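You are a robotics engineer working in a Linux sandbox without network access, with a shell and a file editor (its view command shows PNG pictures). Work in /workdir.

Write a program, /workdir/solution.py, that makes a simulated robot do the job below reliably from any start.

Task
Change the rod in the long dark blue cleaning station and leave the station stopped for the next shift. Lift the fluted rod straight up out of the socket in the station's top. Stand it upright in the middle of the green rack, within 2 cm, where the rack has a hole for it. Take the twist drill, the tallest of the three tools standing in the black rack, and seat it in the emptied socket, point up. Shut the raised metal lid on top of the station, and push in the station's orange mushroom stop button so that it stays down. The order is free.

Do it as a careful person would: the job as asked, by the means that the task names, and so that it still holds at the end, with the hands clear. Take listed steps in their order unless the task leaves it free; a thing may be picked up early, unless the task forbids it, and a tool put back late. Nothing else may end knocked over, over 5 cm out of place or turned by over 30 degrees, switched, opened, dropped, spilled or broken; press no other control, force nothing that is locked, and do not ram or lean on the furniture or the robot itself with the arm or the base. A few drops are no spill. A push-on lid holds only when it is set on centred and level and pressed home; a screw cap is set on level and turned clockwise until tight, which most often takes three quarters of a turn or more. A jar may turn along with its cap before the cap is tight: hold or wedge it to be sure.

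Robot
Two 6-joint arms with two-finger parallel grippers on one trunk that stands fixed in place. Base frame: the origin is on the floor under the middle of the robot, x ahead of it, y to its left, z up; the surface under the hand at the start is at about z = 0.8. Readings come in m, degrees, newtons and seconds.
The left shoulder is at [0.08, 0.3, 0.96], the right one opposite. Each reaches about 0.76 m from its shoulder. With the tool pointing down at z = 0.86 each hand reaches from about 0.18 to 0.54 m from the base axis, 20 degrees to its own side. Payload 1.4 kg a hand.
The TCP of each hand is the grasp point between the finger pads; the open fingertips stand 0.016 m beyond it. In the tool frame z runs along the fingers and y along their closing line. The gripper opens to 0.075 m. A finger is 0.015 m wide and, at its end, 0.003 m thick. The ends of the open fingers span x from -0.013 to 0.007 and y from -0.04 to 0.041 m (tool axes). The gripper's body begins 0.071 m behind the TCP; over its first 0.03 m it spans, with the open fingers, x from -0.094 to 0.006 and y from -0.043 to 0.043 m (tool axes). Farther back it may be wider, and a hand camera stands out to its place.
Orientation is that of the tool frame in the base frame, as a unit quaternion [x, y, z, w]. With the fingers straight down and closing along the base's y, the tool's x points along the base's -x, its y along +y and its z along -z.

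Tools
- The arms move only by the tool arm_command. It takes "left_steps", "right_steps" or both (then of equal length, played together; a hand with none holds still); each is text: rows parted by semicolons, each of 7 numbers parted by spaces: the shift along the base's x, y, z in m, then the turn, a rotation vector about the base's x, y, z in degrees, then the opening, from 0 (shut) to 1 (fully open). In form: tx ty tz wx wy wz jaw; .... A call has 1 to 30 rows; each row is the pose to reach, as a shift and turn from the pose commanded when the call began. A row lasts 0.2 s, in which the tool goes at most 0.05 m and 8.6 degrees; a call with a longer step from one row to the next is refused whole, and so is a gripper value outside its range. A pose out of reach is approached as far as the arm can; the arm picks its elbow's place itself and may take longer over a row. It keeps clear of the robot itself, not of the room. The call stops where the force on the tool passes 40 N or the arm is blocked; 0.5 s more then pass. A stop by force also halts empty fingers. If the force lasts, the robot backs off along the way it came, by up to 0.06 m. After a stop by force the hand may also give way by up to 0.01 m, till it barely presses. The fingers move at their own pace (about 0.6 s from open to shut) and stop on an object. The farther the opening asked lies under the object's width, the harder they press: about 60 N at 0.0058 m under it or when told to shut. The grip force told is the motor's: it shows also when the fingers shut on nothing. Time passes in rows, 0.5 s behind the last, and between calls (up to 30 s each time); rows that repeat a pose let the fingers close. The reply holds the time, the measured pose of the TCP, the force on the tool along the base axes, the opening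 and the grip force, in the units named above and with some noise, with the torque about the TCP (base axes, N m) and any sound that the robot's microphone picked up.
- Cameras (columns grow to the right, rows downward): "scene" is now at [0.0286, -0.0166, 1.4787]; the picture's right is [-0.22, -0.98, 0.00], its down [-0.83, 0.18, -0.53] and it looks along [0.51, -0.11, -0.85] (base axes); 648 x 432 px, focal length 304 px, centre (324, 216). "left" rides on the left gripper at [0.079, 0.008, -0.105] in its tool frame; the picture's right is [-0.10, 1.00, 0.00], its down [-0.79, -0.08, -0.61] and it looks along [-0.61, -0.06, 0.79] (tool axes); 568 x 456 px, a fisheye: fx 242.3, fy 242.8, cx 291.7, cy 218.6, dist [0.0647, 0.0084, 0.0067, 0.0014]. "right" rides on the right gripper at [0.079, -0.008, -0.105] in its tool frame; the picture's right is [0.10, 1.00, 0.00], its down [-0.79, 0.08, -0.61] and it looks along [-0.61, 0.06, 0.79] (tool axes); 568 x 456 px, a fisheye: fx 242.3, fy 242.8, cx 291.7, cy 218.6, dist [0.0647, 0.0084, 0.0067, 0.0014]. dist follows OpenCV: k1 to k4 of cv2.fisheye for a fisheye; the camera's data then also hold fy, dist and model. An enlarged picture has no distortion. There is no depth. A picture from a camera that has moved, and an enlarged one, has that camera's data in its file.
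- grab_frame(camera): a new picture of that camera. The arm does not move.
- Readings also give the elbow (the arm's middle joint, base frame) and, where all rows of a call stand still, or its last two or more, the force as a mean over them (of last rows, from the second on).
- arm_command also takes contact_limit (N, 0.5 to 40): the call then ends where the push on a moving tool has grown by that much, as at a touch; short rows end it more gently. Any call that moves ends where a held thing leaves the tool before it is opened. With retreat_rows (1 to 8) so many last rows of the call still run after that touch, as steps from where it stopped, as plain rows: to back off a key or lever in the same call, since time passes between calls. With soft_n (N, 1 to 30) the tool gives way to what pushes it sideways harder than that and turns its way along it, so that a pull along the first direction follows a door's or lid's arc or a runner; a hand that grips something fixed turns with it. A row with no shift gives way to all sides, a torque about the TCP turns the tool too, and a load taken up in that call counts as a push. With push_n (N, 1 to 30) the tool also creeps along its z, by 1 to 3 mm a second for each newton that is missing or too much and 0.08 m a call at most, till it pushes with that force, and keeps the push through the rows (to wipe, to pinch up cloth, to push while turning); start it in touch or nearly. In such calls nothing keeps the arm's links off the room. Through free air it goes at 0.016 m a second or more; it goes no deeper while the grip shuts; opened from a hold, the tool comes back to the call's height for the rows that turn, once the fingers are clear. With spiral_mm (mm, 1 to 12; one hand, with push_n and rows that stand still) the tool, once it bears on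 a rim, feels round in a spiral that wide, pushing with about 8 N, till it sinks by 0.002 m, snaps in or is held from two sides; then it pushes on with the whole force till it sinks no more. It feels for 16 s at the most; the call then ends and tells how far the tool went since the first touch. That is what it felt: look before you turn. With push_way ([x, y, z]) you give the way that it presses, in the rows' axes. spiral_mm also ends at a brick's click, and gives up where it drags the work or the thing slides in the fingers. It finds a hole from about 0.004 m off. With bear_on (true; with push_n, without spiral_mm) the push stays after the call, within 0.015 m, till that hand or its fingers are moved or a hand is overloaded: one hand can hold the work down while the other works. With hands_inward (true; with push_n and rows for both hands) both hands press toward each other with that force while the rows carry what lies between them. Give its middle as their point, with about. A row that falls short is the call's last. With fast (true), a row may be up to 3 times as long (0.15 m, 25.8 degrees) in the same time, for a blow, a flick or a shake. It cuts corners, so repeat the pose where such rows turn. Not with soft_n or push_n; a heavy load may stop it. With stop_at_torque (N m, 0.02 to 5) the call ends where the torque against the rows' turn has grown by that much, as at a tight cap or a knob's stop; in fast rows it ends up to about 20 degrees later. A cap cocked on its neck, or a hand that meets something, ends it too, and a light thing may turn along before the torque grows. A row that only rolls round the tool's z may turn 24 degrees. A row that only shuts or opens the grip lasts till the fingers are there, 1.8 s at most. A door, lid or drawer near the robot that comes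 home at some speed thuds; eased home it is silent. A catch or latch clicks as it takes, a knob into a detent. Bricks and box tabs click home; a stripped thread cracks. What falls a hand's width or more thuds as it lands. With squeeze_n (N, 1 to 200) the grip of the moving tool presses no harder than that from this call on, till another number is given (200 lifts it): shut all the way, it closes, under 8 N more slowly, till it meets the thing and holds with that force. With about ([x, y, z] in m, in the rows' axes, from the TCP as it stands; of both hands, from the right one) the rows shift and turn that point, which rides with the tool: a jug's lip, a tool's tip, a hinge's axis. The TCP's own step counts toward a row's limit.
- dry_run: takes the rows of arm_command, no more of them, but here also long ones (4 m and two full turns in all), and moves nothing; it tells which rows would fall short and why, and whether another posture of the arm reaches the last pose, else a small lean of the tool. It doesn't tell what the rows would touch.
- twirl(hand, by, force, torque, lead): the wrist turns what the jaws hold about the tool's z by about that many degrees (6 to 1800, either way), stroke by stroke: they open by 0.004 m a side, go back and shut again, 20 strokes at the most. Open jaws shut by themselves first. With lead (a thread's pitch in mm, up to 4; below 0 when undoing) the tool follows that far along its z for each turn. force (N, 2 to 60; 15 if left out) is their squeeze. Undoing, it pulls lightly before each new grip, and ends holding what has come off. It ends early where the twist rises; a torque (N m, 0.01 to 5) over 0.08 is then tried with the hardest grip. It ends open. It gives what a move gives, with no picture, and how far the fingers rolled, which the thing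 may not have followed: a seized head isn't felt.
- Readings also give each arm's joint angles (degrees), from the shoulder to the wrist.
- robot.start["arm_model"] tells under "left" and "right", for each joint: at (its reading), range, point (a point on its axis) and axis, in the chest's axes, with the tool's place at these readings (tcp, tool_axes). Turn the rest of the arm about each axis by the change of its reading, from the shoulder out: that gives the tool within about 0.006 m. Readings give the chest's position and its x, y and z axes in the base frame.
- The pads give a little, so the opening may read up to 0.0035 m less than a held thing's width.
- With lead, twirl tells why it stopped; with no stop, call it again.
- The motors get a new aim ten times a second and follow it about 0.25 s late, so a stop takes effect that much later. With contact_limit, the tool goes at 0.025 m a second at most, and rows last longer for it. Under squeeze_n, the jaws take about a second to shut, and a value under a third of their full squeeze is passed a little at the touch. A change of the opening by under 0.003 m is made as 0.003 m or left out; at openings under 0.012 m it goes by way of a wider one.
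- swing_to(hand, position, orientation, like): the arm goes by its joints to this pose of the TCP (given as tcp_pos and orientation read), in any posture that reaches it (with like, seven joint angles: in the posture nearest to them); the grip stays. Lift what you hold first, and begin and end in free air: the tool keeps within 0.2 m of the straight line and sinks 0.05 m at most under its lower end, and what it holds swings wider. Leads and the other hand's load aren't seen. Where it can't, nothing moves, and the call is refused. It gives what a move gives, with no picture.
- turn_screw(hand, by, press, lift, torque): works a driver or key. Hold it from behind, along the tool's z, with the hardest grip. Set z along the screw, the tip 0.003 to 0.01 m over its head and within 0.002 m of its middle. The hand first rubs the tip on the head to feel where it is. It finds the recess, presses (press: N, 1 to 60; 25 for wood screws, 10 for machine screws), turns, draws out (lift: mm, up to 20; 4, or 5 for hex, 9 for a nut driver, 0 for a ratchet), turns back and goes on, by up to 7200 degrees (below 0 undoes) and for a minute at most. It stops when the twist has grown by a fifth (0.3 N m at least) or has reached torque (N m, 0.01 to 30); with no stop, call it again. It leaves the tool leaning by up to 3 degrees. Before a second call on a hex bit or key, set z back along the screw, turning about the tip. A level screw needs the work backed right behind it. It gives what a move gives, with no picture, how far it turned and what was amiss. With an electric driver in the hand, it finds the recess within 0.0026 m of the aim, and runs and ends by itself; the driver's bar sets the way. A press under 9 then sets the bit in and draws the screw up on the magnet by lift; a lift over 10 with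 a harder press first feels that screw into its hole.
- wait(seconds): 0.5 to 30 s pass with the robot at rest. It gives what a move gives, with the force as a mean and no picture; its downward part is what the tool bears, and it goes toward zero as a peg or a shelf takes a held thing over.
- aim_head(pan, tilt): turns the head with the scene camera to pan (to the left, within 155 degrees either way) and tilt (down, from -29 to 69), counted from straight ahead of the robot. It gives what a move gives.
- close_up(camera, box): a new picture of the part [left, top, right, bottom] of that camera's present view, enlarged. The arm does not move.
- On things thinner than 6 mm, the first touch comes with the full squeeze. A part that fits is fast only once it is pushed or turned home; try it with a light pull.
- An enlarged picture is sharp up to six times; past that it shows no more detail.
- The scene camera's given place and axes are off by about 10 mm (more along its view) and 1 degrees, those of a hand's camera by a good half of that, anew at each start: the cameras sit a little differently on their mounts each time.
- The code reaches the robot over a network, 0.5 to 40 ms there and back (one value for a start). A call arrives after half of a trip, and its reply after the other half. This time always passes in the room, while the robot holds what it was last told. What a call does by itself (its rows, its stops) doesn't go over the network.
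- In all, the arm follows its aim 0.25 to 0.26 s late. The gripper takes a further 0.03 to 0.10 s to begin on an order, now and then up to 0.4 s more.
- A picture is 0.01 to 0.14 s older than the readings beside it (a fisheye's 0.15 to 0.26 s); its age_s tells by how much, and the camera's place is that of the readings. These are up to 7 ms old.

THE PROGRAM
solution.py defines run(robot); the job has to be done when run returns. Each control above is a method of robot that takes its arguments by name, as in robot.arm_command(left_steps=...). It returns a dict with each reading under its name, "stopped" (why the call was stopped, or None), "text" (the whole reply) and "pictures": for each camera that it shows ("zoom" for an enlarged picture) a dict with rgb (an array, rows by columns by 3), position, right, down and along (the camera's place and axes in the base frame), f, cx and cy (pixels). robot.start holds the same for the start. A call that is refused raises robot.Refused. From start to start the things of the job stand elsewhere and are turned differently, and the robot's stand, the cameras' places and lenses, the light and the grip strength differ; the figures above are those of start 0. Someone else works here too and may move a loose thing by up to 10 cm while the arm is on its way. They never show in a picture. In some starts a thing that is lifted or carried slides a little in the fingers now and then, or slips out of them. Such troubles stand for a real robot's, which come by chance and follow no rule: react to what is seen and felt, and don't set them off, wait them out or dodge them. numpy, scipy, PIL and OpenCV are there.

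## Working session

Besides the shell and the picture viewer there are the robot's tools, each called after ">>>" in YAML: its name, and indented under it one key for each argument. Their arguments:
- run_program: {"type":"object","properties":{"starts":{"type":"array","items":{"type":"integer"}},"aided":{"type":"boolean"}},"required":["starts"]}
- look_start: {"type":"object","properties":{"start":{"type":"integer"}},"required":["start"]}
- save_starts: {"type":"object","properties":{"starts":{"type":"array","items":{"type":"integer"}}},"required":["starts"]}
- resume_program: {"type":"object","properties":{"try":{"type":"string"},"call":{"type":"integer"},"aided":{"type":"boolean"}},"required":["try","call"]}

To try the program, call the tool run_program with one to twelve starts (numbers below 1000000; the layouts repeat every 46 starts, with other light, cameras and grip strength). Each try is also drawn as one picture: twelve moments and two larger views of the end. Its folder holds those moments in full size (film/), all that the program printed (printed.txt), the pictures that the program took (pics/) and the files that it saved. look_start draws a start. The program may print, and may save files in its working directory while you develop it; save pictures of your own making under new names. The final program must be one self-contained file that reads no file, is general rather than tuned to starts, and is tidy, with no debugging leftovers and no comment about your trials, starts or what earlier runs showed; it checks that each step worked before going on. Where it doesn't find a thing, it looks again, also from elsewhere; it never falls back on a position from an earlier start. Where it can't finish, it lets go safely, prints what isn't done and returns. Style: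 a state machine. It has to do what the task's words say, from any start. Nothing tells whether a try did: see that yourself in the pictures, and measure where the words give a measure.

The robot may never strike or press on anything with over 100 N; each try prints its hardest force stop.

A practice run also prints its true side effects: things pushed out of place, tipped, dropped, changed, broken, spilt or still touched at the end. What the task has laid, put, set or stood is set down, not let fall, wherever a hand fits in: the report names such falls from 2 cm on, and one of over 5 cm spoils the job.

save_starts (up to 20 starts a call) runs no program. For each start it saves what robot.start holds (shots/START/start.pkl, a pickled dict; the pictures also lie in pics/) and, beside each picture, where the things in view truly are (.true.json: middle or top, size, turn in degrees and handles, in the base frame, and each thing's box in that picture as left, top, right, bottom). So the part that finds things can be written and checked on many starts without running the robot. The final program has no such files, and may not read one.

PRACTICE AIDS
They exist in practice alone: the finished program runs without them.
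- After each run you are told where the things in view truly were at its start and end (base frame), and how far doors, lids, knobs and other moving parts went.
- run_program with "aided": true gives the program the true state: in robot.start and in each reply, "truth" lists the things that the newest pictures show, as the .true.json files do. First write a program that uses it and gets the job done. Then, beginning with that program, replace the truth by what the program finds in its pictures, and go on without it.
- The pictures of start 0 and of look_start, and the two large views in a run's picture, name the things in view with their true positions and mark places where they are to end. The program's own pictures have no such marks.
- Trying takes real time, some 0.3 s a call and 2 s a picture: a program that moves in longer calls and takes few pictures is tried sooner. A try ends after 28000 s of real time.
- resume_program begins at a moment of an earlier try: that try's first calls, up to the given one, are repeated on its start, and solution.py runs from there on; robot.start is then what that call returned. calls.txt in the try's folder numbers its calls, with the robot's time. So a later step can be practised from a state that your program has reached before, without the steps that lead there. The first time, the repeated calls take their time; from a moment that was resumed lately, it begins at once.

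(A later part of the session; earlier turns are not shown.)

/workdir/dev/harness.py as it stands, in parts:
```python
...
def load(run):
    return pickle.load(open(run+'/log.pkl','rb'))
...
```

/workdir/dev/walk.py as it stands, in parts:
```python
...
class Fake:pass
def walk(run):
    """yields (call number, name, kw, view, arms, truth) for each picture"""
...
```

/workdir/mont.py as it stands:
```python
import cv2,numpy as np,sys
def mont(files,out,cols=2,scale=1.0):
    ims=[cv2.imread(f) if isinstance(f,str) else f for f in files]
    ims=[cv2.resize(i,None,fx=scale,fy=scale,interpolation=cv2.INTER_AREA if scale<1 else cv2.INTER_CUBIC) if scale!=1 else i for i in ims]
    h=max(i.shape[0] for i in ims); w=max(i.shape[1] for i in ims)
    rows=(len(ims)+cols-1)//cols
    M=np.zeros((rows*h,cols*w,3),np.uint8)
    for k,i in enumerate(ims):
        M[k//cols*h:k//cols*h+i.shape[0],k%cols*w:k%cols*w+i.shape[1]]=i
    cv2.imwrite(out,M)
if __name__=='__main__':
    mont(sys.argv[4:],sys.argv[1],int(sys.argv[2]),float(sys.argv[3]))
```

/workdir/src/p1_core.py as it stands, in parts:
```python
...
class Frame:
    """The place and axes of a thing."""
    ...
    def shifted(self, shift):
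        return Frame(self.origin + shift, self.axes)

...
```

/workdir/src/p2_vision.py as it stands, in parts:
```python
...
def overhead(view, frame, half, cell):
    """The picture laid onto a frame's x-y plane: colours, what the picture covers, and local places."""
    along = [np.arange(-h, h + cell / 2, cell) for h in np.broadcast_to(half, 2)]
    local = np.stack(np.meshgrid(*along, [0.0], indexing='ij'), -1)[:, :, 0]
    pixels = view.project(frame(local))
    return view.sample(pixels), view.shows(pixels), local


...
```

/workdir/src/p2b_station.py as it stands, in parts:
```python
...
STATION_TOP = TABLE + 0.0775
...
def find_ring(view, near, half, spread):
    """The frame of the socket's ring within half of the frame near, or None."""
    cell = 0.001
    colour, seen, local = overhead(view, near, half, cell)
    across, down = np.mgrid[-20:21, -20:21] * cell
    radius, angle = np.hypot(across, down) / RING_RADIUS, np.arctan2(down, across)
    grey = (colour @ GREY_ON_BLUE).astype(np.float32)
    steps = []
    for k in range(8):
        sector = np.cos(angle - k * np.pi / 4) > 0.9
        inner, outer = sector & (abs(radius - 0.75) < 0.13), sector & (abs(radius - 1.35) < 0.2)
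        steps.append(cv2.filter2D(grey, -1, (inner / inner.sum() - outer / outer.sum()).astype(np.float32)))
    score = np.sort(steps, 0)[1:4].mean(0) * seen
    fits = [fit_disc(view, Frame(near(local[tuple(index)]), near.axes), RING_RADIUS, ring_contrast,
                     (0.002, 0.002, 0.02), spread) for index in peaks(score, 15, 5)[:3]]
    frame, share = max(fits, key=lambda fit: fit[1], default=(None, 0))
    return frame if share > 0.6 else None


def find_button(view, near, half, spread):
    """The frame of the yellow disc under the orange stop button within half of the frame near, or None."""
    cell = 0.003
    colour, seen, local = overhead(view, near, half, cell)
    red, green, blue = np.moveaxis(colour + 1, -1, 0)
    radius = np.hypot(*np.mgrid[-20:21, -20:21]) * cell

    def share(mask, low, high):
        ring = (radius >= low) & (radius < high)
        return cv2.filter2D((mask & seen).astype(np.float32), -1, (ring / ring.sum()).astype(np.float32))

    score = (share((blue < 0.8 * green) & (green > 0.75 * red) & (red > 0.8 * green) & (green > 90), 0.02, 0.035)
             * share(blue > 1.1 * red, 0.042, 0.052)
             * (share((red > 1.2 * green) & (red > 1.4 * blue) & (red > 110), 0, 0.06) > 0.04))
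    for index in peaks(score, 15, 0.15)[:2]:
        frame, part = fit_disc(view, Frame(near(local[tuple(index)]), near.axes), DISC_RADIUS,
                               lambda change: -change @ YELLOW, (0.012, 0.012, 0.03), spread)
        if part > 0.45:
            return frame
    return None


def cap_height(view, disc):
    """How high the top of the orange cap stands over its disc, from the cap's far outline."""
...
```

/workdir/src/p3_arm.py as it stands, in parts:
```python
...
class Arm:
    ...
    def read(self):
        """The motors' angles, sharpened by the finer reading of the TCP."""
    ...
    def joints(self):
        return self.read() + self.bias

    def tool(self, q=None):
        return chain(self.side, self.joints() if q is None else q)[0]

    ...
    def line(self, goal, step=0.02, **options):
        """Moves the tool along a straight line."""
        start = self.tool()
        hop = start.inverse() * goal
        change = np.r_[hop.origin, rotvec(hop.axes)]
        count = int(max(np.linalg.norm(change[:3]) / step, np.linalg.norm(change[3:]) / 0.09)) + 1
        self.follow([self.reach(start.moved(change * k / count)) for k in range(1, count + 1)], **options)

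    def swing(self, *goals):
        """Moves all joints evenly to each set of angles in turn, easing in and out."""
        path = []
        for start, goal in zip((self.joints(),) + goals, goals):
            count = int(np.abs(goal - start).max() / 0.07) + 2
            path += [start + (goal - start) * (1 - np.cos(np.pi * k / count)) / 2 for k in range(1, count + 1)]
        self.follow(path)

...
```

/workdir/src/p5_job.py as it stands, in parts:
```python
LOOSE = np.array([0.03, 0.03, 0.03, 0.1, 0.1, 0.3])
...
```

```bash
cd /workdir; cat src/p5_job.py; cat solution.py; cat dev/harness.py dev/walk.py
```

```text
LOOSE = np.array([0.03, 0.03, 0.03, 0.1, 0.1, 0.3])
FROM_HEAD = np.array([0.1, 0.1, 0.01, 0.01, 0.01, 0.3])
TIGHT = np.array([0.002, 0.004, 0.002, 0.02, 0.004, 0.02])


class Job:
    """The state machine. Each state is a method that checks its own work and names the next state."""

    def __init__(self, robot):
        self.rig = Rig(robot)
        self.arms = [Arm(self.rig, 'left'), Arm(self.rig, 'right')]
        self.worker = None
        self.green, self.black = Rack('green rack', 3, True), Rack('black rack', 4, False)
        self.button = self.socket = None
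        self.lid_open = True
        self.held = None

    # ---- getting about ----

    def blocks(self):
        """What the hands must keep clear of."""
        found = [block(Frame([0, 0, 0]), [0, -2, 0], [2, 2, TABLE + 0.016]),
                 block(Frame([0, 0, 0]), [-1, -0.45, 0], [0.17, 0.45, 0.89]),
                 block(self.socket, [-0.087, -0.46, -0.1], [0.2, 0.45, 0.0]),
                 post(self.socket.origin, ROD_LENGTH - SOCKET_DEPTH),
                 block(self.button, [-0.025, -0.05, 0], [0.15, 0.05, CAP_HEIGHT])]
        if self.lid_open:
            found.append(block(self.socket, [-0.02, -0.07, 0], [0.065, -0.02, 0.145]))
        for rack in (self.green, self.black):
            found.append(block(rack.frame, [*-rack.half, -0.04], [*rack.half, 0]))
            found += [post(rack.frame(rack.holes[index]), height) for index, height in rack.tools.items()]
        return found

    def travel(self, arm, goal):
        """Takes an arm to these joint angles over the things on the bench, by the shortest way that is clear."""
        start, blocks = arm.joints(), self.blocks()
        balls = np.vstack([HAND_BALLS, [0, 0, 0.008, 0.012]] + ([[*self.held.origin, 0.008]] if self.held else []))
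        if abs(start[0]) > 1.3 and start[1] < -0.3:
            arm.swing(folded(goal[0]))
            start = arm.joints()

        def gap(stops):
            return min(clearance(arm.tool(a + (b - a) * part), blocks, balls)
                       for a, b in zip([start] + stops, stops) for part in np.linspace(0, 1, 16))

        def raised(q, by):
            return np.clip(q + np.radians([0, -0.3, -1, 0.8, 0, 0]) * by, JOINT_LOW + 0.08, JOINT_HIGH - 0.08)

        enough = min(0.035, *(clearance(arm.tool(q), blocks, balls) - 0.002 for q in (start, goal)))
        ways = [[goal], [raised(start, 12), raised(goal, 12), goal], [raised(start, 25), raised(goal, 25), goal]]
        arm.swing(*max(ways, key=lambda stops: min(gap(stops), enough)))

    def park(self, arm):
        if abs(arm.joints()[0]) < 1.3:
            self.travel(arm, folded(arm.joints()[0]))
        arm.swing(folded(1.4 * arm.side))

    def view_from(self, arm, point, stands):
        """Goes to the first stand (heading, pitch, way back, height) that the arm reaches with ease."""
        for heading, pitch, back, height in stands:
            q = solve(arm.side, Frame(point - back * level(heading) + height * UP, facing(heading, pitch)))
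            if q is not None and leeway(q - arm.bias) > 4:
                return self.travel(arm, q)
        raise Trouble(f'the {arm.name} hand cannot get a view of {np.round(point, 2)}')

    def servo(self, arm, held, goal):
        """One small step that brings the foot of a rod to the goal's place and its axis to the goal's up."""
        foot = arm.tool() * held
        miss = np.r_[goal.origin - foot.origin, 0.05 * np.cross(foot.up, goal.up)[:2]]
        moves = jacobian(arm.side, arm.joints(), foot.origin)[:5] * [[1], [1], [1], [0.05], [0.05]]
        ease = np.array([0.15, 1, 1, 1, 1, 1])
        moves = moves * ease
        return arm.nudge(ease * (moves.T @ np.linalg.solve(moves @ moves.T + 1e-5 * np.eye(5), miss)))

    # ---- looking ----

    def search(self, rack):
        """Finds a rack with the head, sweeping the bench."""
        for tilt_by, x in ((0, 0.36), (6, 0.45), (-6, 0.28)):
            for y in sorted((0.0, 0.3, -0.3, 0.6, -0.6), key=lambda y: abs(y - rack.frame.origin[1])):
                near = Frame([x, y, RACK_TOP])
                view = self.rig.head(np.degrees(np.arctan2(y, x)), min(62 - 25 * abs(y) + tilt_by, 68))
                view = self.rig.picture('scene', view.box(near(circle(16) * 0.24), 120))
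                frame = rack.find(view, near, 0.26, 0.15, FROM_HEAD)
                frame = frame and rack.refine(view, frame, FROM_HEAD)
                if frame:
                    rack.frame = frame
                    rack.views = [(view, frame)]
                    return
        raise Trouble(f'the {rack.name} was not found')

    def sight_rack(self, arm, rack):
        """Looks at a rack from above with the hand's camera, and learns the arm's errors from it."""
        for back in (0.0, 0.1):
            middle = rack.frame.origin
            heading = bearing(arm.side, middle)
            self.view_from(arm, middle, [(heading, pitch, back, 0.15 + back / 2) for pitch in (60, 70, 80, 90, 45)])
            frame = rack.find(arm.look(), Frame(middle), 0.19, 0.4, LOOSE)
            if frame:
                view = arm.look(frame(rack.holes * 1.5) + np.array([0, 0.07])[:, None, None] * UP)
                frame = rack.refine(view, frame, LOOSE)
            if frame:
                rack.views.append((view, frame))
                rack.frame = arm.learn(frame, RACK_TOP)
                return
        raise Trouble(f'the {rack.name} is not where it was seen')

    def sight_station(self, arm, near, finder, size):
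        """Finds the socket's ring or the button's disc with the hand's camera, and learns the arm's errors."""
        heading = bearing(arm.side, near.origin)
        for aside, height in ((0, 0.14), (12, 0.12), (-12, 0.16)):
            self.view_from(arm, near.origin, [(heading + aside, pitch, back, height)
                                              for back in (0.11, 0.14, 0.17) for pitch in (35, 28)])
            frame = finder(arm.look(near(circle(8) * 0.1)), near, 0.09, LOOSE)
            frame = frame and finder(arm.look(frame(circle(8) * size)), frame, 0.02, LOOSE)
            if frame:
                frame = arm.learn(frame, STATION_TOP)
                return Frame(frame.origin, align(near.up, frame.up) @ near.axes)
        raise Trouble('a part of the station is not where it was expected')

    def track_socket(self, arm, extra=()):
        """Follows the socket's ring from close by."""
        near = headed(self.socket, bearing(arm.side, self.socket.origin))
        view = arm.look(np.vstack([near(circle(8) * 0.022), *extra]))
        for reach in ((0.004, 0.003, 0.003), (0.01, 0.008, 0.008)):
            frame, share = fit_disc(view, near, RING_RADIUS, ring_contrast, reach, TIGHT)
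            if share > 0.55:
                self.socket = frame * near.inverse() * self.socket
                return view, self.socket
        return view, None

    # ---- the states ----

    def begin(self):
        for arm in self.arms:
            arm.line(arm.tool().shifted(0.12 * UP))
            arm.anchor(np.radians([40 * arm.side, -20, 100, -15, 0, 0]))
            arm.find_camera()
            arm.swing(folded(1.4 * arm.side))
        return self.survey

    def survey(self):
        for pan, tilt in ((0, 48), (-25, 45), (25, 45), (-50, 40), (0, 30)):
            view = self.rig.head(pan, tilt)
            button = find_button(view, Frame([0.7, 0, STATION_TOP]), (0.3, 0.8), FROM_HEAD)
            if button:
                break
        else:
            raise Trouble('the stop button was not found')
        place = view.meet(view.project(button.origin), Frame(STATION_TOP * UP)) + STATION_TOP * UP
        self.button = Frame(place, spin(2, station_turn(view, place)))
        self.socket = Frame(self.button(BUTTON_TO_SOCKET), self.button.axes)
        for rack, beside in ((self.green, 0.05), (self.black, -0.15)):
            rack.frame = Frame([0.35, self.socket.origin[1] + beside, RACK_TOP])
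            self.search(rack)
        self.worker = self.nearer(self.socket.origin)
        return self.press_button

    def nearer(self, point):
        return self.arms[int(point[1] < 0)]

    def press_button(self):
        arm = self.nearer(self.button.origin)
        arm.grip(0.0)
        disc = self.sight_station(arm, self.button, find_button, 0.065)
        heading, tip = bearing(arm.side, disc.origin), FINGERTIPS.mean(0)

        def over(height, pitch):
            return Frame(disc(height * UP), facing(heading, pitch)) * Frame(-tip)

        pitch = next((p for p in (40, 35, 30, 25, 20) if leeway(solve(arm.side, over(0.06, p))) > 10), 15)
        arm.line(over(CAP_HEIGHT + 0.025, pitch))
        view = arm.look(disc(circle(8) * 0.06))
        disc = find_button(view, disc, 0.02, LOOSE) or disc
        print('DBG cap before', cap_height(view, disc), pitch)
        self.rig.sounds.clear()
        arm.line(over(CAP_HEIGHT - 0.004, pitch), step=0.006)
        touch, rest = arm.read(), arm.aim
        give = jacobian(arm.side, arm.joints(), arm.tool()(tip))[:3].T @ -disc.up / STIFFNESS
        for force in range(3, 22, 3):
            if arm.play([touch + give * (force - 1.5), touch + give * force]) or self.rig.heard('click'):
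                break
        print('DBG force', force, self.rig.sounds, disc.local(arm.tool()(tip)))
        arm.play([arm.aim + (rest - arm.aim) * part for part in (0.3, 0.6, 0.8, 1.0)])
        arm.line(over(CAP_HEIGHT + 0.025, pitch), step=0.01)
        view = arm.look(disc(circle(8) * 0.06))
        disc = find_button(view, disc, 0.02, LOOSE) or disc
        print('DBG cap after', cap_height(view, disc))
        arm.line(arm.tool().shifted(0.04 * UP - 0.1 * level(heading)))
        if arm is not self.worker:
            self.park(arm)
        return self.inspect

    def inspect(self):
        for rack in (self.black, self.green):
            self.sight_rack(self.worker, rack)
        return self.shut_lid

    def shut_lid(self):
        arm = self.worker
        arm.grip(0.0)
        self.socket = self.sight_station(arm, self.socket, find_ring, 0.03)
        tip = FINGERTIPS.mean(0)

        def at(x, y, z):
            place = self.socket([x, y, z])
            return Frame(place, facing(bearing(arm.side, place), 8)) * Frame(-tip)

        self.rig.sounds.clear()
        arm.line(at(-0.05, -0.005, 0.103))
        arm.line(at(-0.002, -0.012, 0.103), step=0.01)
        for y, z in ((-0.065, 0.1), (-0.098, 0.09), (-0.112, 0.083), (-0.122, 0.075)):
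            arm.line(at(-0.002, y, z), step=0.008)
            print('DBG lid', y, self.rig.sounds)
            if self.rig.heard('click'):
                break
        self.lid_open = False
        arm.line(at(-0.06, -0.06, 0.11))
        return self.take_rod

    def take_rod(self):
        arm = self.worker
        best = None
        for pitch in (20, 17.5, 15, 12.5):
            held = grasp(ROD_LENGTH, pitch)
            a = best_heading(arm, self.socket, held, (-SOCKET_DEPTH, 0.015), self.blocks())
            b = best_heading(arm, self.green.frame, held, (-HOLE_DEPTH, 0.02, 0.06), self.blocks())
            print('DBG plan', pitch, a, b)
            if best is None or min(a[0], b[0]) > best[0] + 1.5:
                best = (min(a[0], b[0]), held, a[1], b[1], pitch)
        _, held, heading, there, pitch = best

        def pose(mouth, heading, height, back=0.0):
            return headed(mouth, heading) * Frame([-back, 0, height]) * held.inverse()

        arm.grip(0.035)
        arm.line(pose(self.socket, heading, 0.0, 0.045))
        self.track_socket(arm)
        arm.line(pose(self.socket, heading, -0.008), step=0.01)
        for _ in range(6):
            self.track_socket(arm)
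            goal = self.socket.shifted(-SOCKET_DEPTH * self.socket.up)
            miss = headed(goal, heading).local((arm.tool() * held).origin)
            tilt = np.degrees(headed(goal, heading).axes.T @ (arm.tool() * held).up)[:2]
            print('DBG pick', np.round(miss * 1000, 1), np.round(tilt, 1))
            if np.abs(miss / [0.002, 0.001, 0.002]).max() < 1 and np.abs(tilt).max() < 1.2:
                break
            self.servo(arm, held, goal)
        arm.grip(0.0)
        print('DBG width', arm.width())
        self.track_socket(arm, [self.socket(0.06 * UP)])
        held = arm.tool().inverse() * headed(self.socket.shifted(-SOCKET_DEPTH * self.socket.up), heading)
        self.held = held
        for height in (-0.014, -0.007, 0.0, 0.008):
            self.servo(arm, held, self.socket.shifted(height * self.socket.up))
            self.track_socket(arm, [self.socket(0.045 * UP)])
            print('DBG lift', np.round(1000 * headed(self.socket, heading).local((arm.tool() * held).origin), 1),
                  np.round(np.degrees(headed(self.socket, heading).axes.T @ (arm.tool() * held).up)[:2], 1))
        arm.line(pose(self.socket, heading, 0.04, 0.06))
        arm.look((arm.tool() * held)([[0, 0, -0.01], [0, 0, 0.05]]))
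        self.travel(arm, arm.reach(pose(self.green.frame, there, 0.06)))
        arm.look((arm.tool() * held)([[0, 0, -0.01], [0, 0, 0.05]]))
        for height in (0.02, 0.008):
            arm.line(pose(self.green.frame, there, height), step=0.01)
            arm.look()
            view = arm.look(self.green.frame(self.green.holes))
            self.green.frame = self.green.refine(view, self.green.frame, LOOSE) or self.green.frame
            print('DBG green', self.green.frame.origin, self.green.frame.up, len(self.green.debug[0]))
            arm.look((arm.tool() * held)([[0, 0, -0.02], [0, 0, 0.04]]))
        for height in (0.003, 0.002, 0.001, -0.002, -0.005, -0.009, -0.015, -0.021, -0.027):
            self.servo(arm, held, self.green.frame.shifted(height * self.green.frame.up))
            view = arm.look(np.vstack([self.green.frame(self.green.holes), self.green.frame(0.04 * UP)]))
            fit = self.green.refine(view, self.green.frame, LOOSE)
            self.green.frame = fit or self.green.frame
            print('DBG down', np.round(1000 * headed(self.green.frame, there).local((arm.tool() * held).origin), 1),
                  np.round(np.degrees(headed(self.green.frame, there).axes.T @ (arm.tool() * held).up)[:2], 1), bool(fit))
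        arm.grip(0.03)
        arm.line(arm.tool().shifted(0.05 * UP), step=0.01)
        return None


def run(robot):
    job = Job(robot)
    state = job.begin
    while state:
        state = state()
import sys; sys.path.insert(0,'/workdir/dev')
from harness import *
import traceback, builtins
P=module()
def run(robot):
    robot=Logger(robot);out=open('dbg.txt','w');open('prog.py','w').write(source())
    def pr(*a):
        builtins.print(len(robot.log),*a,file=out,flush=True)
        if not str(a[0]).startswith('DBG'):builtins.print(*a)
    P.print=pr
    try: P.run(robot)
    except Exception as e: traceback.print_exc(file=out);out.flush();print('EXC',repr(e))
    finally: robot.save()
import pickle,os,sys,json,numpy as np,cv2,glob,time
np.set_printoptions(precision=4,suppress=True,linewidth=170)
class Logger:
    """Wraps the robot, keeps every call; hides the truth from the program."""
    def __init__(s,robot):
        s.robot=robot;s.Refused=robot.Refused;s.log=[];s.full=robot.start
        s.start={k:v for k,v in robot.start.items() if k!='truth'};s.truth={}
        s.note(robot.start)
    def note(s,r):
        T=r.get('truth') or []
        if isinstance(T,dict):T=T['things']
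        for t in T:s.truth[t['name']]=t
    def __getattr__(s,name):
        def f(**kw):
            try:r=getattr(s.robot,name)(**kw)
            except s.Refused as e:
                s.log.append((name,kw,('refused',str(e))));raise
            s.log.append((name,kw,pack(r)));s.note(r)
            return {k:v for k,v in r.items() if k!='truth'}
        return f
    def save(s):pickle.dump((pack(s.full),s.log),open('log.pkl','wb'))
def pack(r):
    r=dict(r);r['pictures']={c:{**p,'rgb':cv2.imencode('.png',p['rgb'],[cv2.IMWRITE_PNG_COMPRESSION,1])[1]} for c,p in r.get('pictures',{}).items()};return r
def unpack(r):
    r=dict(r);r['pictures']={c:{**p,'rgb':cv2.imdecode(p['rgb'],1)} for c,p in r['pictures'].items()};return r
def load(run):
    return pickle.load(open(run+'/log.pkl','rb'))
class End(BaseException):pass
class Replay:
    class Refused(Exception):pass
    def __init__(s,run):
        st,s.log=load(run);s.start=unpack(st);s.i=0;s.truth={};s.note(st)
    note=Logger.note
    def __getattr__(s,name):
        def f(**kw):
            if s.i>=len(s.log) or s.log[s.i][0]!=name:raise End(f'call {s.i+1} {name} vs {s.log[s.i][0] if s.i<len(s.log) else None}')
            r=s.log[s.i][2];s.i+=1
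            if isinstance(r,tuple):raise s.Refused(r[1])
            s.note(r);return unpack(r)
        return f
def source():
    return '\n\n'.join(open(f).read() for f in sorted(glob.glob('/workdir/src/p*.py')))
def module():
    import types
    src=source();m=types.ModuleType('prog');sys.modules['prog']=m
    path='/tmp/prog_%d.py'%os.getpid();open(path,'w').write(src)
    exec(compile(src,path,'exec'),m.__dict__);return m
import sys; sys.path.insert(0,'/workdir/dev');sys.path.insert(0,'/workdir')
from harness import *
P=module();globals().update({k:v for k,v in P.__dict__.items() if not k.startswith('__')})
from mont import mont
class Fake:pass
def walk(run):
    """yields (call number, name, kw, view, arms, truth) for each picture"""
    st,log=load(run);rig=Fake();rig.robot=Fake();rig.robot.start=unpack(st);rig.readings=dict(st)
    arms={h:Arm(rig,h) for h in('left','right')};T={}
    def note(r):
        t=r.get('truth') or [];t=t['things'] if isinstance(t,dict) else t
        for x in t:T[x['name']]=x
    note(st)
    for i,(n,kw,r) in enumerate(log):
        if isinstance(r,tuple):continue
        rig.readings.update(r);note(r)
        for c,p in unpack(r)['pictures'].items():
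            v=View(p);h=kw['camera']
            if h in arms:
                a=arms[h];v=v.carried(a.tool()*Frame(a.mount)*a.tool(a.read()).inverse())
            yield i+1,h,kw,v,arms,T
def bgr(v):return np.ascontiguousarray(v.rgb[...,::-1].astype(np.uint8))
def dots(im,px,c=(0,0,255),r=1):
    for p in np.reshape(px,(-1,2)):
        if np.abs(p).max()<5000:cv2.circle(im,tuple(np.round(p*16).astype(int)),int(r*16),c,-1,cv2.LINE_AA,4)
    return im
```

```bash
cd /workdir; cat runs/015_start8/dbg.txt; ls runs/015_start8 runs/015_start8/pics; cat runs/015_start8/calls.txt | cut -c1-150; cat mont.py
```

```text
Traceback (most recent call last):
  File "solution.py", line 11, in run
    try: P.run(robot)
         ~~~~~^^^^^^^
  File "/tmp/prog_2778.py", line 1033, in run
    state = state()
  File "/tmp/prog_2778.py", line 912, in press_button
    disc = self.sight_station(arm, self.button, find_button, 0.065)
  File "/tmp/prog_2778.py", line 866, in sight_station
    raise Trouble('a part of the station is not where it was expected')
prog.Trouble: a part of the station is not where it was expected
runs/015_start8:
calls.txt
dbg.txt
film
film.png
log.pkl
pics
printed.txt
prog.py
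solution.py

runs/015_start8/pics:
000_left.json
000_left.png
000_right.json
000_right.png
000_scene.json
000_scene.png
004_zoom.json
004_zoom.png
007_zoom.json
007_zoom.png
013_zoom.json
013_zoom.png
015_zoom.json
015_zoom.png
019_scene.json
019_scene.png
021_scene.json
021_scene.png
023_scene.json
023_scene.png
024_zoom.json
024_zoom.png
026_scene.json
026_scene.png
027_zoom.json
027_zoom.png
032_zoom.json
032_zoom.png
033_zoom.json
033_zoom.png
036_zoom.json
036_zoom.png
037_zoom.json
037_zoom.png
039_zoom.json
039_zoom.png
1 2.0 s arm_command
2 3.3 s swing_to
3 4.4 s arm_command
4 4.4 s close_up
5 6.2 s arm_command
6 6.2 s close_up
7 11.2 s arm_command
8 13.1 s arm_command
9 14.4 s swing_to
10 15.5 s arm_command
11 15.5 s close_up
12 17.3 s arm_command
13 17.3 s close_up
14 22.4 s arm_command
15 23.5 s aim_head
16 23.5 s grab_frame
17 24.8 s aim_head
18 24.8 s grab_frame
19 26.7 s aim_head
20 26.7 s grab_frame
21 26.7 s close_up
22 28.0 s aim_head
23 28.0 s grab_frame
24 28.1 s close_up
25 30.2 s arm_command
26 36.2 s arm_command
27 39.3 s arm_command
28 39.3 s close_up
29 39.5 s close_up
30 41.2 s arm_command
31 41.3 s close_up
32 41.5 s close_up
33 44.0 s arm_command
34 44.0 s close_up
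import cv2,numpy as np,sys
def mont(files,out,cols=2,scale=1.0):
    ims=[cv2.imread(f) if isinstance(f,str) else f for f in files]
    ims=[cv2.resize(i,None,fx=scale,fy=scale,interpolation=cv2.INTER_AREA if scale<1 else cv2.INTER_CUBIC) if scale!=1 else i for i in ims]
    h=max(i.shape[0] for i in ims); w=max(i.shape[1] for i in ims)
    rows=(len(ims)+cols-1)//cols
    M=np.zeros((rows*h,cols*w,3),np.uint8)
    for k,i in enumerate(ims):
        M[k//cols*h:k//cols*h+i.shape[0],k%cols*w:k%cols*w+i.shape[1]]=i
    cv2.imwrite(out,M)
if __name__=='__main__':
    mont(sys.argv[4:],sys.argv[1],int(sys.argv[2]),float(sys.argv[3]))
```

View /workdir/start0/pics/000_scene.png

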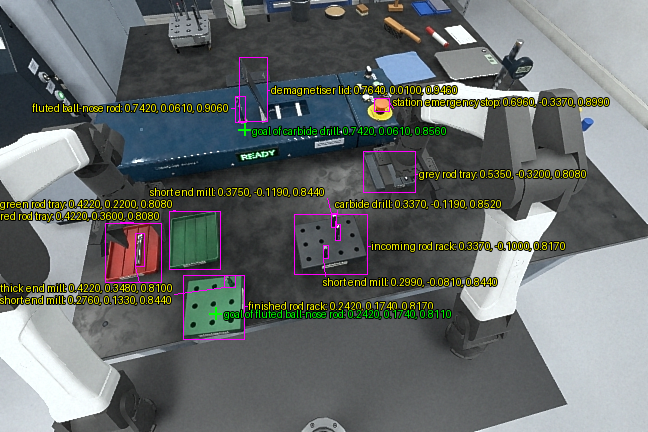

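```bash
cd /workdir; python3 mont.py pics/m.png 3 0.8 runs/015_start8/pics/03[2367]_zoom.png runs/015_start8/pics/039_zoom.png runs/015_start8/pics/021_scene.png
```

```text
(no output)
```

View /workdir/pics/m.png

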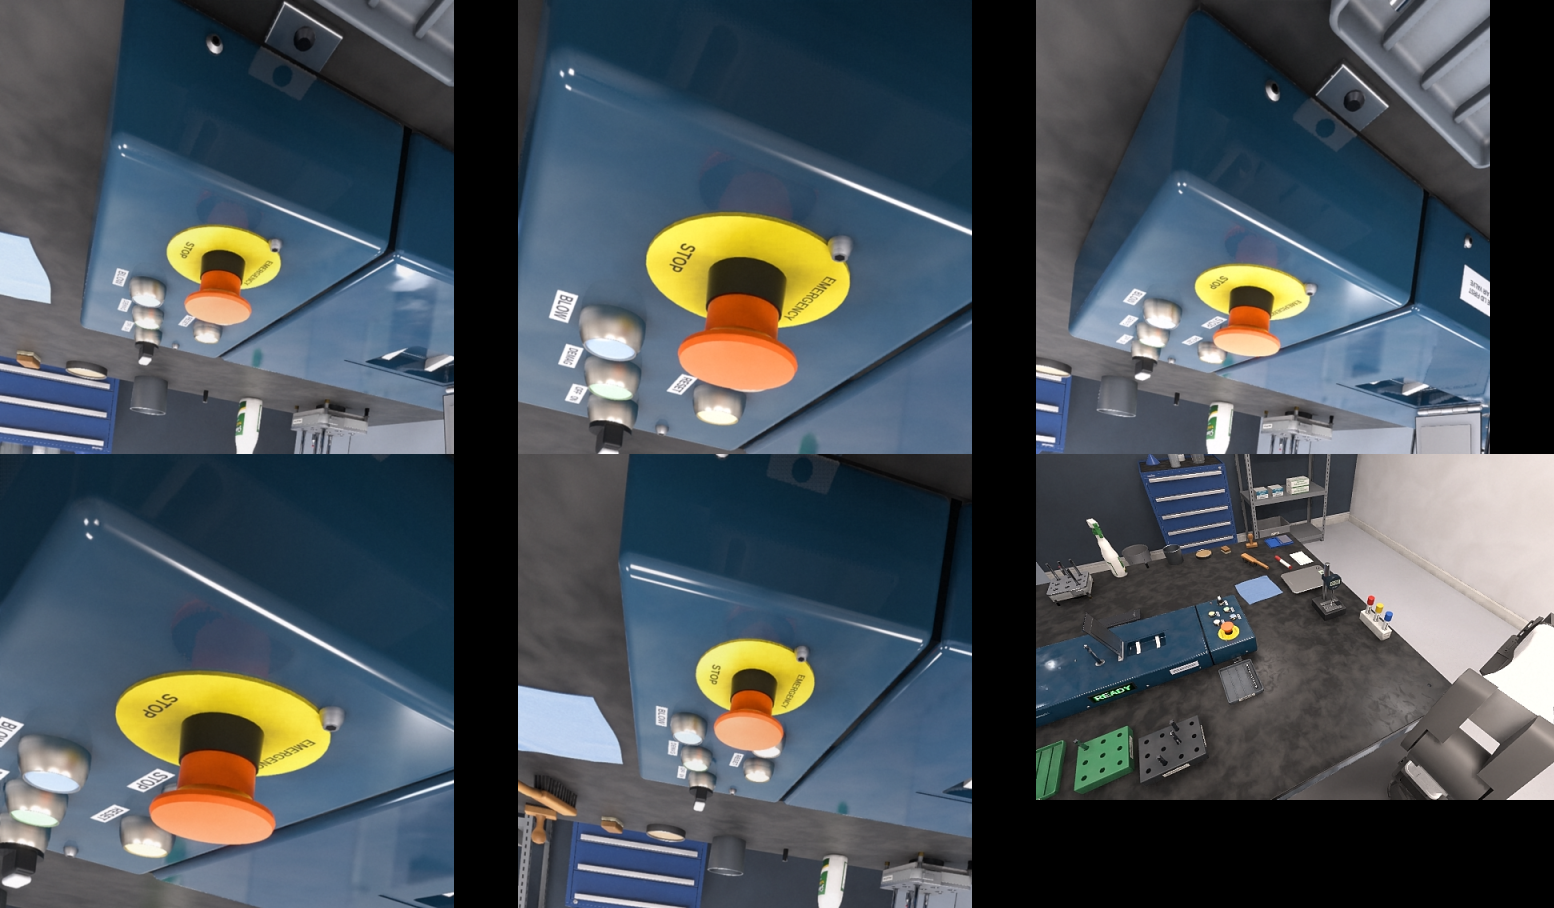

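```bash
cd /workdir; python3 - <<'E'
import re
p='src/p2b_station.py';s=open(p).read()
s=s.replace("""    cell = 0.001
    colour, seen, local = overhead(view, near, half, cell)
    across, down = np.mgrid[-20:21, -20:21] * cell""","""    cell = 0.001
    colour, seen, local = overhead(view, near, np.add(half, 0.02), cell)
    across, down = np.mgrid[-20:21, -20:21] * cell""")
s=s.replace("""    cell = 0.003
    colour, seen, local = overhead(view, near, half, cell)""","""    cell = 0.003
    colour, seen, local = overhead(view, near, np.add(half, 0.06), cell)""")
open(p,'w').write(s)
p='src/p5_job.py';s=open(p).read()
s=s.replace("""            arm.line(arm.tool().shifted(0.12 * UP))
""","""            arm.swing(arm.joints() + np.radians([0, -12, -10, 5, 0, 0]))
""")
open(p,'w').write(s)
E
cat > dev/an6.py <<'E'
from walk import *
for run in ['runs/015_start8']:
  for i,h,kw,v,arms,T in walk('/workdir/'+run):
    if i<28:continue
    t=T['station emergency stop'];c=np.array(t.get('middle',t.get('top')))
    near=Frame([c[0],c[1],STATION_TOP])
    f=find_button(v,near,0.05,LOOSE)
    print(i,f and (f.origin-near.origin,f.up,cap_height(v,f)))
E
cd dev; python3 an6.py
python3 - <<'E'
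import sys;sys.path.insert(0,'/workdir/dev')
from walk import *
import pickle
for s in [0,1,28]:
    st=pickle.load(open(f'/workdir/shots/{s}/start.pkl','rb'));rig=Fake();rig.robot=Fake();rig.robot.start=st;rig.readings=dict(st)
    for h in('left','right'):
        a=Arm(rig,h);q=a.read();print(s,h,np.degrees(q),a.tool().origin,a.tool(q+np.radians([0,-12,-10,5,0,0])).origin)
E
```

```text
0 left [ 0.1769 26.6844 93.2158 59.7265 -0.2887  0.297 ] [0.3984 0.3021 0.8852] [0.4276 0.3022 0.9987]
0 right [-0.1581 26.7774 93.3875 60.0048 -0.3208 -0.2945] [ 0.3962 -0.3002  0.8843] [ 0.4258 -0.3003  0.9971]
1 left [-0.27   26.5289 92.8872 61.0663 -0.4148  0.2039] [0.3948 0.2998 0.8882] [0.4231 0.2997 1.0005]
1 right [-0.29   26.7131 93.3373 59.7258  0.195  -0.2987] [ 0.3977 -0.3025  0.8846] [ 0.4272 -0.3027  0.9979]
28 left [59.2928 23.7981 97.0534 58.6582 -0.3984 59.2064] [0.2038 0.6184 0.8872] [0.2185 0.6431 1.0043]
28 right [-0.2318 26.8184 93.2549 59.7437 -0.3843 -0.3042] [ 0.398  -0.3005  0.8843] [ 0.4275 -0.3006  0.9976]Traceback (most recent call last):
  File "/workdir/dev/an6.py", line 6, in <module>
    near=Frame([c[0],c[1],STATION_TOP])
                ~^^^
IndexError: too many indices for array: array is 0-dimensional, but 1 were indexed
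```

```bash
cd /workdir/dev; python3 - <<'E'
from walk import *
for i,h,kw,v,arms,T in walk('/workdir/runs/015_start8'):pass
for k,t in T.items():print(t)
E
```

```text
{'name': 'fluted ball-nose rod', 'centre': [0.742, 0.311, 0.906], 'size': [0.01, 0.01, 0.1], 'yaw': 0.0, 'tilt': 0, 'foot_top_z': [0.856, 0.956]}
{'name': 'finished rod rack', 'centre': [0.453, 0.308, 0.817], 'size': [0.116, 0.116, 0.034], 'yaw': 91.0, 'tilt': 0, 'foot_top_z': [0.8, 0.834]}
{'name': 'carbide drill', 'centre': [0.403, 0.131, 0.852], 'size': [0.01, 0.01, 0.089], 'yaw': 141.0, 'tilt': 0, 'foot_top_z': [0.808, 0.897]}
{'name': 'station rod socket', 'top': [0.742, 0.311, 0.856], 'size': [0.011, 0.011], 'yaw': 0.0}
{'name': 'demagnetiser lid', 'centre': [0.764, 0.26, 0.946], 'handles': [[0.764, 0.285, 1.014]], 'moves': 'turns', 'axis': [-1.0, 0.0, 0.0], 'pivot': [0.725, 0.246, 0.878], 'now': 105.0, 'shut_open': [0.0, 105.0]}
{'name': 'station emergency stop', 'centre': [0.696, -0.087, 0.899], 'handles': [[0.696, -0.087, 0.904]], 'moves': 'slides', 'axis': [0.0, 0.0, -1.0], 'now': 0.0, 'shut_open': [0.0, 0.006]}
{'name': 'short end mill', 'centre': [0.365, 0.169, 0.844], 'size': [0.01, 0.01, 0.072], 'yaw': 47.0, 'tilt': 0, 'foot_top_z': [0.808, 0.88]}
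{'name': 'incoming rod rack', 'centre': [0.403, 0.15, 0.817], 'size': [0.116, 0.154, 0.034], 'yaw': 0.0, 'tilt': 0, 'foot_top_z': [0.8, 0.834]}
{'name': 'green rod tray', 'centre': [0.488, 0.47, 0.808], 'size': [0.135, 0.112, 0.016], 'yaw': 0.0, 'tilt': 0, 'foot_top_z': [0.8, 0.816]}
{'name': 'carbide rod blank', 'centre': [0.535, -0.108, 0.809], 'size': [0.01, 0.01, 0.1], 'yaw': -90.0, 'tilt': 90, 'foot_top_z': [0.803, 0.815]}
{'name': 'grey rod tray', 'centre': [0.535, -0.07, 0.808], 'size': [0.135, 0.112, 0.016], 'yaw': 0.0, 'tilt': 0, 'foot_top_z': [0.8, 0.816]}
{'name': 'thick end mill', 'centre': [0.488, 0.598, 0.81], 'size': [0.012, 0.012, 0.083], 'yaw': -90.0, 'tilt': 90, 'foot_top_z': [0.803, 0.817]}
{'name': 'tube cap', 'centre': [0.5, -0.615, 0.901], 'size': [0.026, 0.026, 0.028], 'yaw': 0.0, 'tilt': 0, 'foot_top_z': [0.887, 0.915]}
{'name': 'red rod tray', 'centre': [0.488, 0.61, 0.808], 'size': [0.135, 0.112, 0.016], 'yaw': 0.0, 'tilt': 0, 'foot_top_z': [0.8, 0.816]}
{'name': 'packing tube', 'centre': [0.5, -0.615, 0.85], 'size': [0.019, 0.019, 0.088], 'yaw': 0.0, 'tilt': 0, 'foot_top_z': [0.806, 0.894]}
{'name': 'gauge lifting lever', 'centre': [0.675, -0.51, 0.876], 'handles': [[0.66, -0.51, 0.88]], 'moves': 'slides', 'axis': [0.0, 0.0, 1.0], 'now': -0.0, 'shut_open': [0.0, 0.022]}
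{'name': 'tube stand', 'centre': [0.55, -0.615, 0.82], 'size': [0.14, 0.04, 0.04], 'yaw': 0.0, 'tilt': 0, 'foot_top_z': [0.8, 0.84]}
{'name': 'blow button', 'centre': [0.761, -0.122, 0.882], 'handles': [[0.761, -0.122, 0.886]], 'moves': 'slides', 'axis': [0.0, 0.0, -1.0], 'now': -0.0, 'shut_open': [0.0, 0.004]}
{'name': 'stop button', 'centre': [0.757, -0.061, 0.882], 'handles': [[0.757, -0.061, 0.886]], 'moves': 'slides', 'axis': [0.0, 0.0, -1.0], 'now': -0.0, 'shut_open': [0.0, 0.004]}
{'name': 'demag button', 'centre': [0.811, -0.111, 0.882], 'handles': [[0.811, -0.111, 0.886]], 'moves': 'slides', 'axis': [0.0, 0.0, -1.0], 'now': -0.0, 'shut_open': [0.0, 0.004]}
{'name': 'reset button', 'centre': [0.81, -0.055, 0.882], 'handles': [[0.81, -0.055, 0.886]], 'moves': 'slides', 'axis': [0.0, 0.0, -1.0], 'now': -0.0, 'shut_open': [0.0, 0.004]}
{'name': 'station power selector', 'centre': [0.862, -0.1, 0.895], 'handles': [[0.862, -0.1, 0.898]], 'moves': 'turns', 'axis': [0.0, 0.0, 1.0], 'pivot': [0.862, -0.1, 0.874], 'now': 60.0, 'shut_open': [0.0, 60.0]}
```

```bash
cd /workdir/dev; sed -i "s/c=np.array(t.get('middle',t.get('top')))/c=np.array(t['centre'])/" an6.py; python3 an6.py
```

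```text
28 (array([-0.005 ,  0.0113,  0.0005]), array([ 0.008 , -0.0439,  0.999 ]), np.float64(0.03080000000000005))
29 None
31 (array([-0.0067,  0.0098,  0.0016]), array([ 0.0029, -0.0431,  0.9991]), np.float64(0.03160000000000005))
32 None
34 (array([-0.002 ,  0.0159, -0.0019]), array([ 0.0087, -0.0456,  0.9989]), np.float64(0.031000000000000052))
```

>>> run_program:
  starts: [1,8]
  aided: true

```text
start 1: the program ran to its end; ended at 87 s after 55 calls; force stops 0; side effects: station lid is still touched; picture: runs/016_start1/film.png
truly, at the start (base frame, m): fluted ball-nose rod middle [0.742, 0.061, 0.906], turned 0.0 degrees; finished rod rack middle [0.28, 0.128, 0.817], turned 49.0 degrees; carbide drill middle [0.366, -0.119, 0.852], turned 141.0 degrees; station rod socket top [0.742, 0.061, 0.856], turned 0.0 degrees; demagnetiser lid middle [0.764, 0.01, 0.946], turned to 105.0 degrees (shut 0.0, open 105.0); station emergency stop middle [0.696, -0.337, 0.899], slid to 0.0 (shut 0.0, open 0.006); thick end mill middle [0.451, 0.348, 0.81], turned -90.0 degrees; red rod tray middle [0.451, 0.36, 0.808], turned 0.0 degrees; green rod tray middle [0.451, 0.22, 0.808], turned 0.0 degrees; grey rod tray middle [0.535, -0.32, 0.808], turned 0.0 degrees; carbide rod blank middle [0.535, -0.358, 0.809], turned -90.0 degrees; short end mill middle [0.334, 0.131, 0.844], turned 49.0 degrees; short end mill middle [0.404, -0.119, 0.844], turned -125.0 degrees; incoming rod rack middle [0.366, -0.1, 0.817], turned 0.0 degrees; short end mill middle [0.328, -0.081, 0.844], turned 47.0 degrees
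truly, at the end (base frame, m): fluted ball-nose rod middle [0.742, 0.061, 0.906], turned 0.0 degrees; finished rod rack middle [0.28, 0.128, 0.817], turned 49.0 degrees; carbide drill middle [0.366, -0.119, 0.852], turned 141.0 degrees; station rod socket top [0.742, 0.061, 0.856], turned 0.0 degrees; demagnetiser lid middle [0.764, -0.003, 0.948], turned to 94.3 degrees (shut 0.0, open 105.0); station emergency stop middle [0.696, -0.337, 0.893], slid to 0.006 (shut 0.0, open 0.006); steel setting block middle [1.018, 0.032, 0.811], turned 0.0 degrees; short end mill middle [0.404, -0.119, 0.844], turned -125.0 degrees; station power selector middle [0.862, -0.35, 0.895], turned to 60.0 degrees (shut 0.0, open 60.0); green rod tray middle [0.451, 0.22, 0.808], turned 0.0 degrees; incoming rod rack middle [0.366, -0.1, 0.817], turned 0.0 degrees; grey rod tray middle [0.535, -0.32, 0.808], turned 0.0 degrees; short end mill middle [0.328, -0.081, 0.844], turned 47.0 degrees; short end mill middle [0.334, 0.131, 0.844], turned 49.0 degrees
truly, parts that move: demagnetiser lid turns from 0 (shut) to 105 (open) degrees: 105 at the start, 94.3 to 105 on the way, 94.3 at the end; station emergency stop slides from 0 (shut) to 6 (open) mm: 0 at the start, 0 to 6 on the way, 6 at the end; station power selector turns from 0 (shut) to 60 (open) degrees: 60 at the start, 60 to 60 on the way, 60 at the end; stop button slides from 0 (shut) to 4 (open) mm: -0 at the start, -0 to -0 on the way, -0 at the end; blow button slides from 0 (shut) to 4 (open) mm: -0 at the start, -0 to -0 on the way, -0 at the end; reset button slides from 0 (shut) to 4 (open) mm: -0 at the start, -0 to -0 on the way, -0 at the end; demag button slides from 0 (shut) to 4 (open) mm: -0 at the start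, -0 to -0 on the way, -0 at the end
EXC Trouble('the left arm cannot reach [ 0.747 -0.024  0.971]')

start 8: the program ran to its end; ended at 125 s after 113 calls; force stops 1, the hardest at 40 N; side effects: none; picture: runs/016_start8/film.png
truly, at the start (base frame, m): fluted ball-nose rod middle [0.742, 0.311, 0.906], turned 0.0 degrees; finished rod rack middle [0.453, 0.308, 0.817], turned 91.0 degrees; carbide drill middle [0.403, 0.131, 0.852], turned 141.0 degrees; station rod socket top [0.742, 0.311, 0.856], turned 0.0 degrees; demagnetiser lid middle [0.764, 0.26, 0.946], turned to 105.0 degrees (shut 0.0, open 105.0); station emergency stop middle [0.696, -0.087, 0.899], slid to 0.0 (shut 0.0, open 0.006); short end mill middle [0.49, 0.347, 0.844], turned 91.0 degrees; short end mill middle [0.365, 0.169, 0.844], turned 47.0 degrees; incoming rod rack middle [0.403, 0.15, 0.817], turned 0.0 degrees; short end mill middle [0.441, 0.131, 0.844], turned -125.0 degrees; green rod tray middle [0.488, 0.47, 0.808], turned 0.0 degrees; carbide rod blank middle [0.535, -0.108, 0.809], turned -90.0 degrees; grey rod tray middle [0.535, -0.07, 0.808], turned 0.0 degrees; thick end mill middle [0.488, 0.598, 0.81], turned -90.0 degrees; tube cap middle [0.5, -0.615, 0.901], turned 0.0 degrees; red rod tray middle [0.488, 0.61, 0.808], turned 0.0 degrees
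truly, at the end (base frame, m): fluted ball-nose rod middle [0.453, 0.309, 0.858], turned -1.0 degrees; finished rod rack middle [0.453, 0.308, 0.817], turned 91.0 degrees; carbide drill middle [0.403, 0.131, 0.852], turned 141.0 degrees; station rod socket top [0.742, 0.311, 0.856], turned 0.0 degrees; demagnetiser lid middle [0.764, 0.177, 0.874], turned to -0.0 degrees (shut 0.0, open 105.0); station emergency stop middle [0.696, -0.087, 0.893], slid to 0.006 (shut 0.0, open 0.006); short end mill middle [0.49, 0.347, 0.844], turned 91.0 degrees; short end mill middle [0.365, 0.169, 0.844], turned 47.0 degrees; short end mill middle [0.441, 0.131, 0.844], turned -125.0 degrees; incoming rod rack middle [0.403, 0.15, 0.817], turned 0.0 degrees; green rod tray middle [0.488, 0.47, 0.808], turned 0.0 degrees; thick end mill middle [0.488, 0.598, 0.81], turned -90.0 degrees; red rod tray middle [0.488, 0.61, 0.808], turned 0.0 degrees; grey rod tray middle [0.535, -0.07, 0.808], turned 0.0 degrees; tube cap middle [0.5, -0.615, 0.901], turned 0.0 degrees; packing tube middle [0.5, -0.615, 0.85], turned 0.0 degrees
truly, parts that move: demagnetiser lid turns from 0 (shut) to 105 (open) degrees: 105 at the start, -0 to 105 on the way, -0 at the end; station emergency stop slides from 0 (shut) to 6 (open) mm: 0 at the start, 0 to 6 on the way, 6 at the end; gauge lifting lever slides from 0 (shut) to 22 (open) mm: -0 at the start, -0 to -0 on the way, -0 at the end; blow button slides from 0 (shut) to 4 (open) mm: -0 at the start, -0 to -0 on the way, -0 at the end; stop button slides from 0 (shut) to 4 (open) mm: -0 at the start, -0 to -0 on the way, -0 at the end; demag button slides from 0 (shut) to 4 (open) mm: -0 at the start, -0 to -0 on the way, -0 at the end; reset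 button slides from 0 (shut) to 4 (open) mm: -0 at the start, -0 to -0 on the way, -0 at the end; station power selector turns from 0 (shut) to 60 (open) degrees: 60 at the start, 60 to 60 on the way, 60 at the end
```

```bash
cd /workdir; cat runs/016_start8/dbg.txt; cat runs/016_start1/dbg.txt | head -20; cat runs/016_start8/printed.txt | tail -5
```

```text
31 DBG cap before 0.031000000000000052 35
35 DBG force 9 ['heard: click'] [0.0022 0.003  0.0317]
38 DBG cap after 0.025000000000000036
55 DBG lid -0.065 []
56 DBG lid -0.098 []
57 DBG lid -0.112 ['heard: click']
58 DBG plan 20 (np.float64(11.345001501549708), np.float64(0.6770876750642126)) (np.float64(11.058159727150356), np.float64(0.9733614441443379))
58 DBG plan 17.5 (np.float64(11.365162631633503), np.float64(0.6770876750642126)) (np.float64(10.765264798711453), np.float64(0.9733614441443379))
58 DBG plan 15 (np.float64(11.38617816171058), np.float64(0.6770876750642126)) (np.float64(7.104927738900759), np.float64(0.9733614441443379))
58 DBG plan 12.5 (np.float64(11.265352811552932), np.float64(0.6770876750642126)) (np.float64(1.1492676934141608), np.float64(0.9733614441443379))
63 DBG pick [ 2.6  2.8 15.1] [-0.6  0. ]
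65 DBG pick [2.8 1.3 1. ] [-0.5  0.2]
67 DBG pick [-3.2  0.3 -8.2] [ 0.8 -0. ]
69 DBG pick [-3.3  0.5 -7.5] [ 0.8 -0.3]
71 DBG pick [ 0.6 -0.  -0.9] [ 0.  -0.1]
72 DBG width 0.008
75 DBG lift [  0.1   0.4 -21.1] [ 0.1 -0.1]
77 DBG lift [-0.1 -0.1 -9. ] [-0.1  0. ]
79 DBG lift [ 0.   0.4 -4.3] [ 0.  -0.1]
81 DBG lift [-3.8  0.1  1.6] [ 1.  -0.1]
88 DBG green [0.4583 0.3068 0.8334] [ 0.0009 -0.0049  1.    ] 8
92 DBG green [0.4583 0.3068 0.8334] [ 0.0009 -0.0049  1.    ] 8
95 DBG down [-0.7 -1.4  0.5] [0.  0.2] False
97 DBG down [-0.5 -2.1  0.8] [0.  0.1] False
99 DBG down [-0.5 -1.8  0.7] [0.1 0.2] False
101 DBG down [ 1.7 -0.5 -2.2] [-0.6 -0.1] False
103 DBG down [ 1.8 -0.6 -4.8] [-0.5 -0. ] False
105 DBG down [ 1.9 -1.6 -8.2] [-0.7 -0. ] False
107 DBG down [  1.6  -1.8 -16. ] [-0.7  0.1] False
109 DBG down [  1.6  -1.2 -22.9] [-0.5  0.1] False
111 DBG down [  3.   -1.1 -25.5] [-1.1 -0. ] False
29 DBG cap before 0.029600000000000046 40
34 DBG force 12 ['heard: click'] [0.0081 0.0007 0.0296]
37 DBG cap after 0.02460000000000003
55 DBG lid -0.065 []
Traceback (most recent call last):
  File "solution.py", line 11, in run
    try: P.run(robot)
         ~~~~~^^^^^^^
  File "/tmp/prog_2990.py", line 1033, in run
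    state = state()
  File "/tmp/prog_2990.py", line 960, in shut_lid
    arm.line(at(-0.002, y, z), step=0.008)
    ~~~~~~~~^^^^^^^^^^^^^^^^^^^^^^^^^^^^^^
  File "/tmp/prog_2990.py", line 656, in line
    self.follow([self.reach(start.moved(change * k / count)) for k in range(1, count + 1)], **options)
                 ~~~~~~~~~~^^^^^^^^^^^^^^^^^^^^^^^^^^^^^^^^^
  File "/tmp/prog_2990.py", line 647, in reach
    raise Trouble(f'the {self.name} arm cannot reach {np.round(tool.origin, 3)}')
prog.Trouble: the left arm cannot reach [ 0.747 -0.024  0.971]
```

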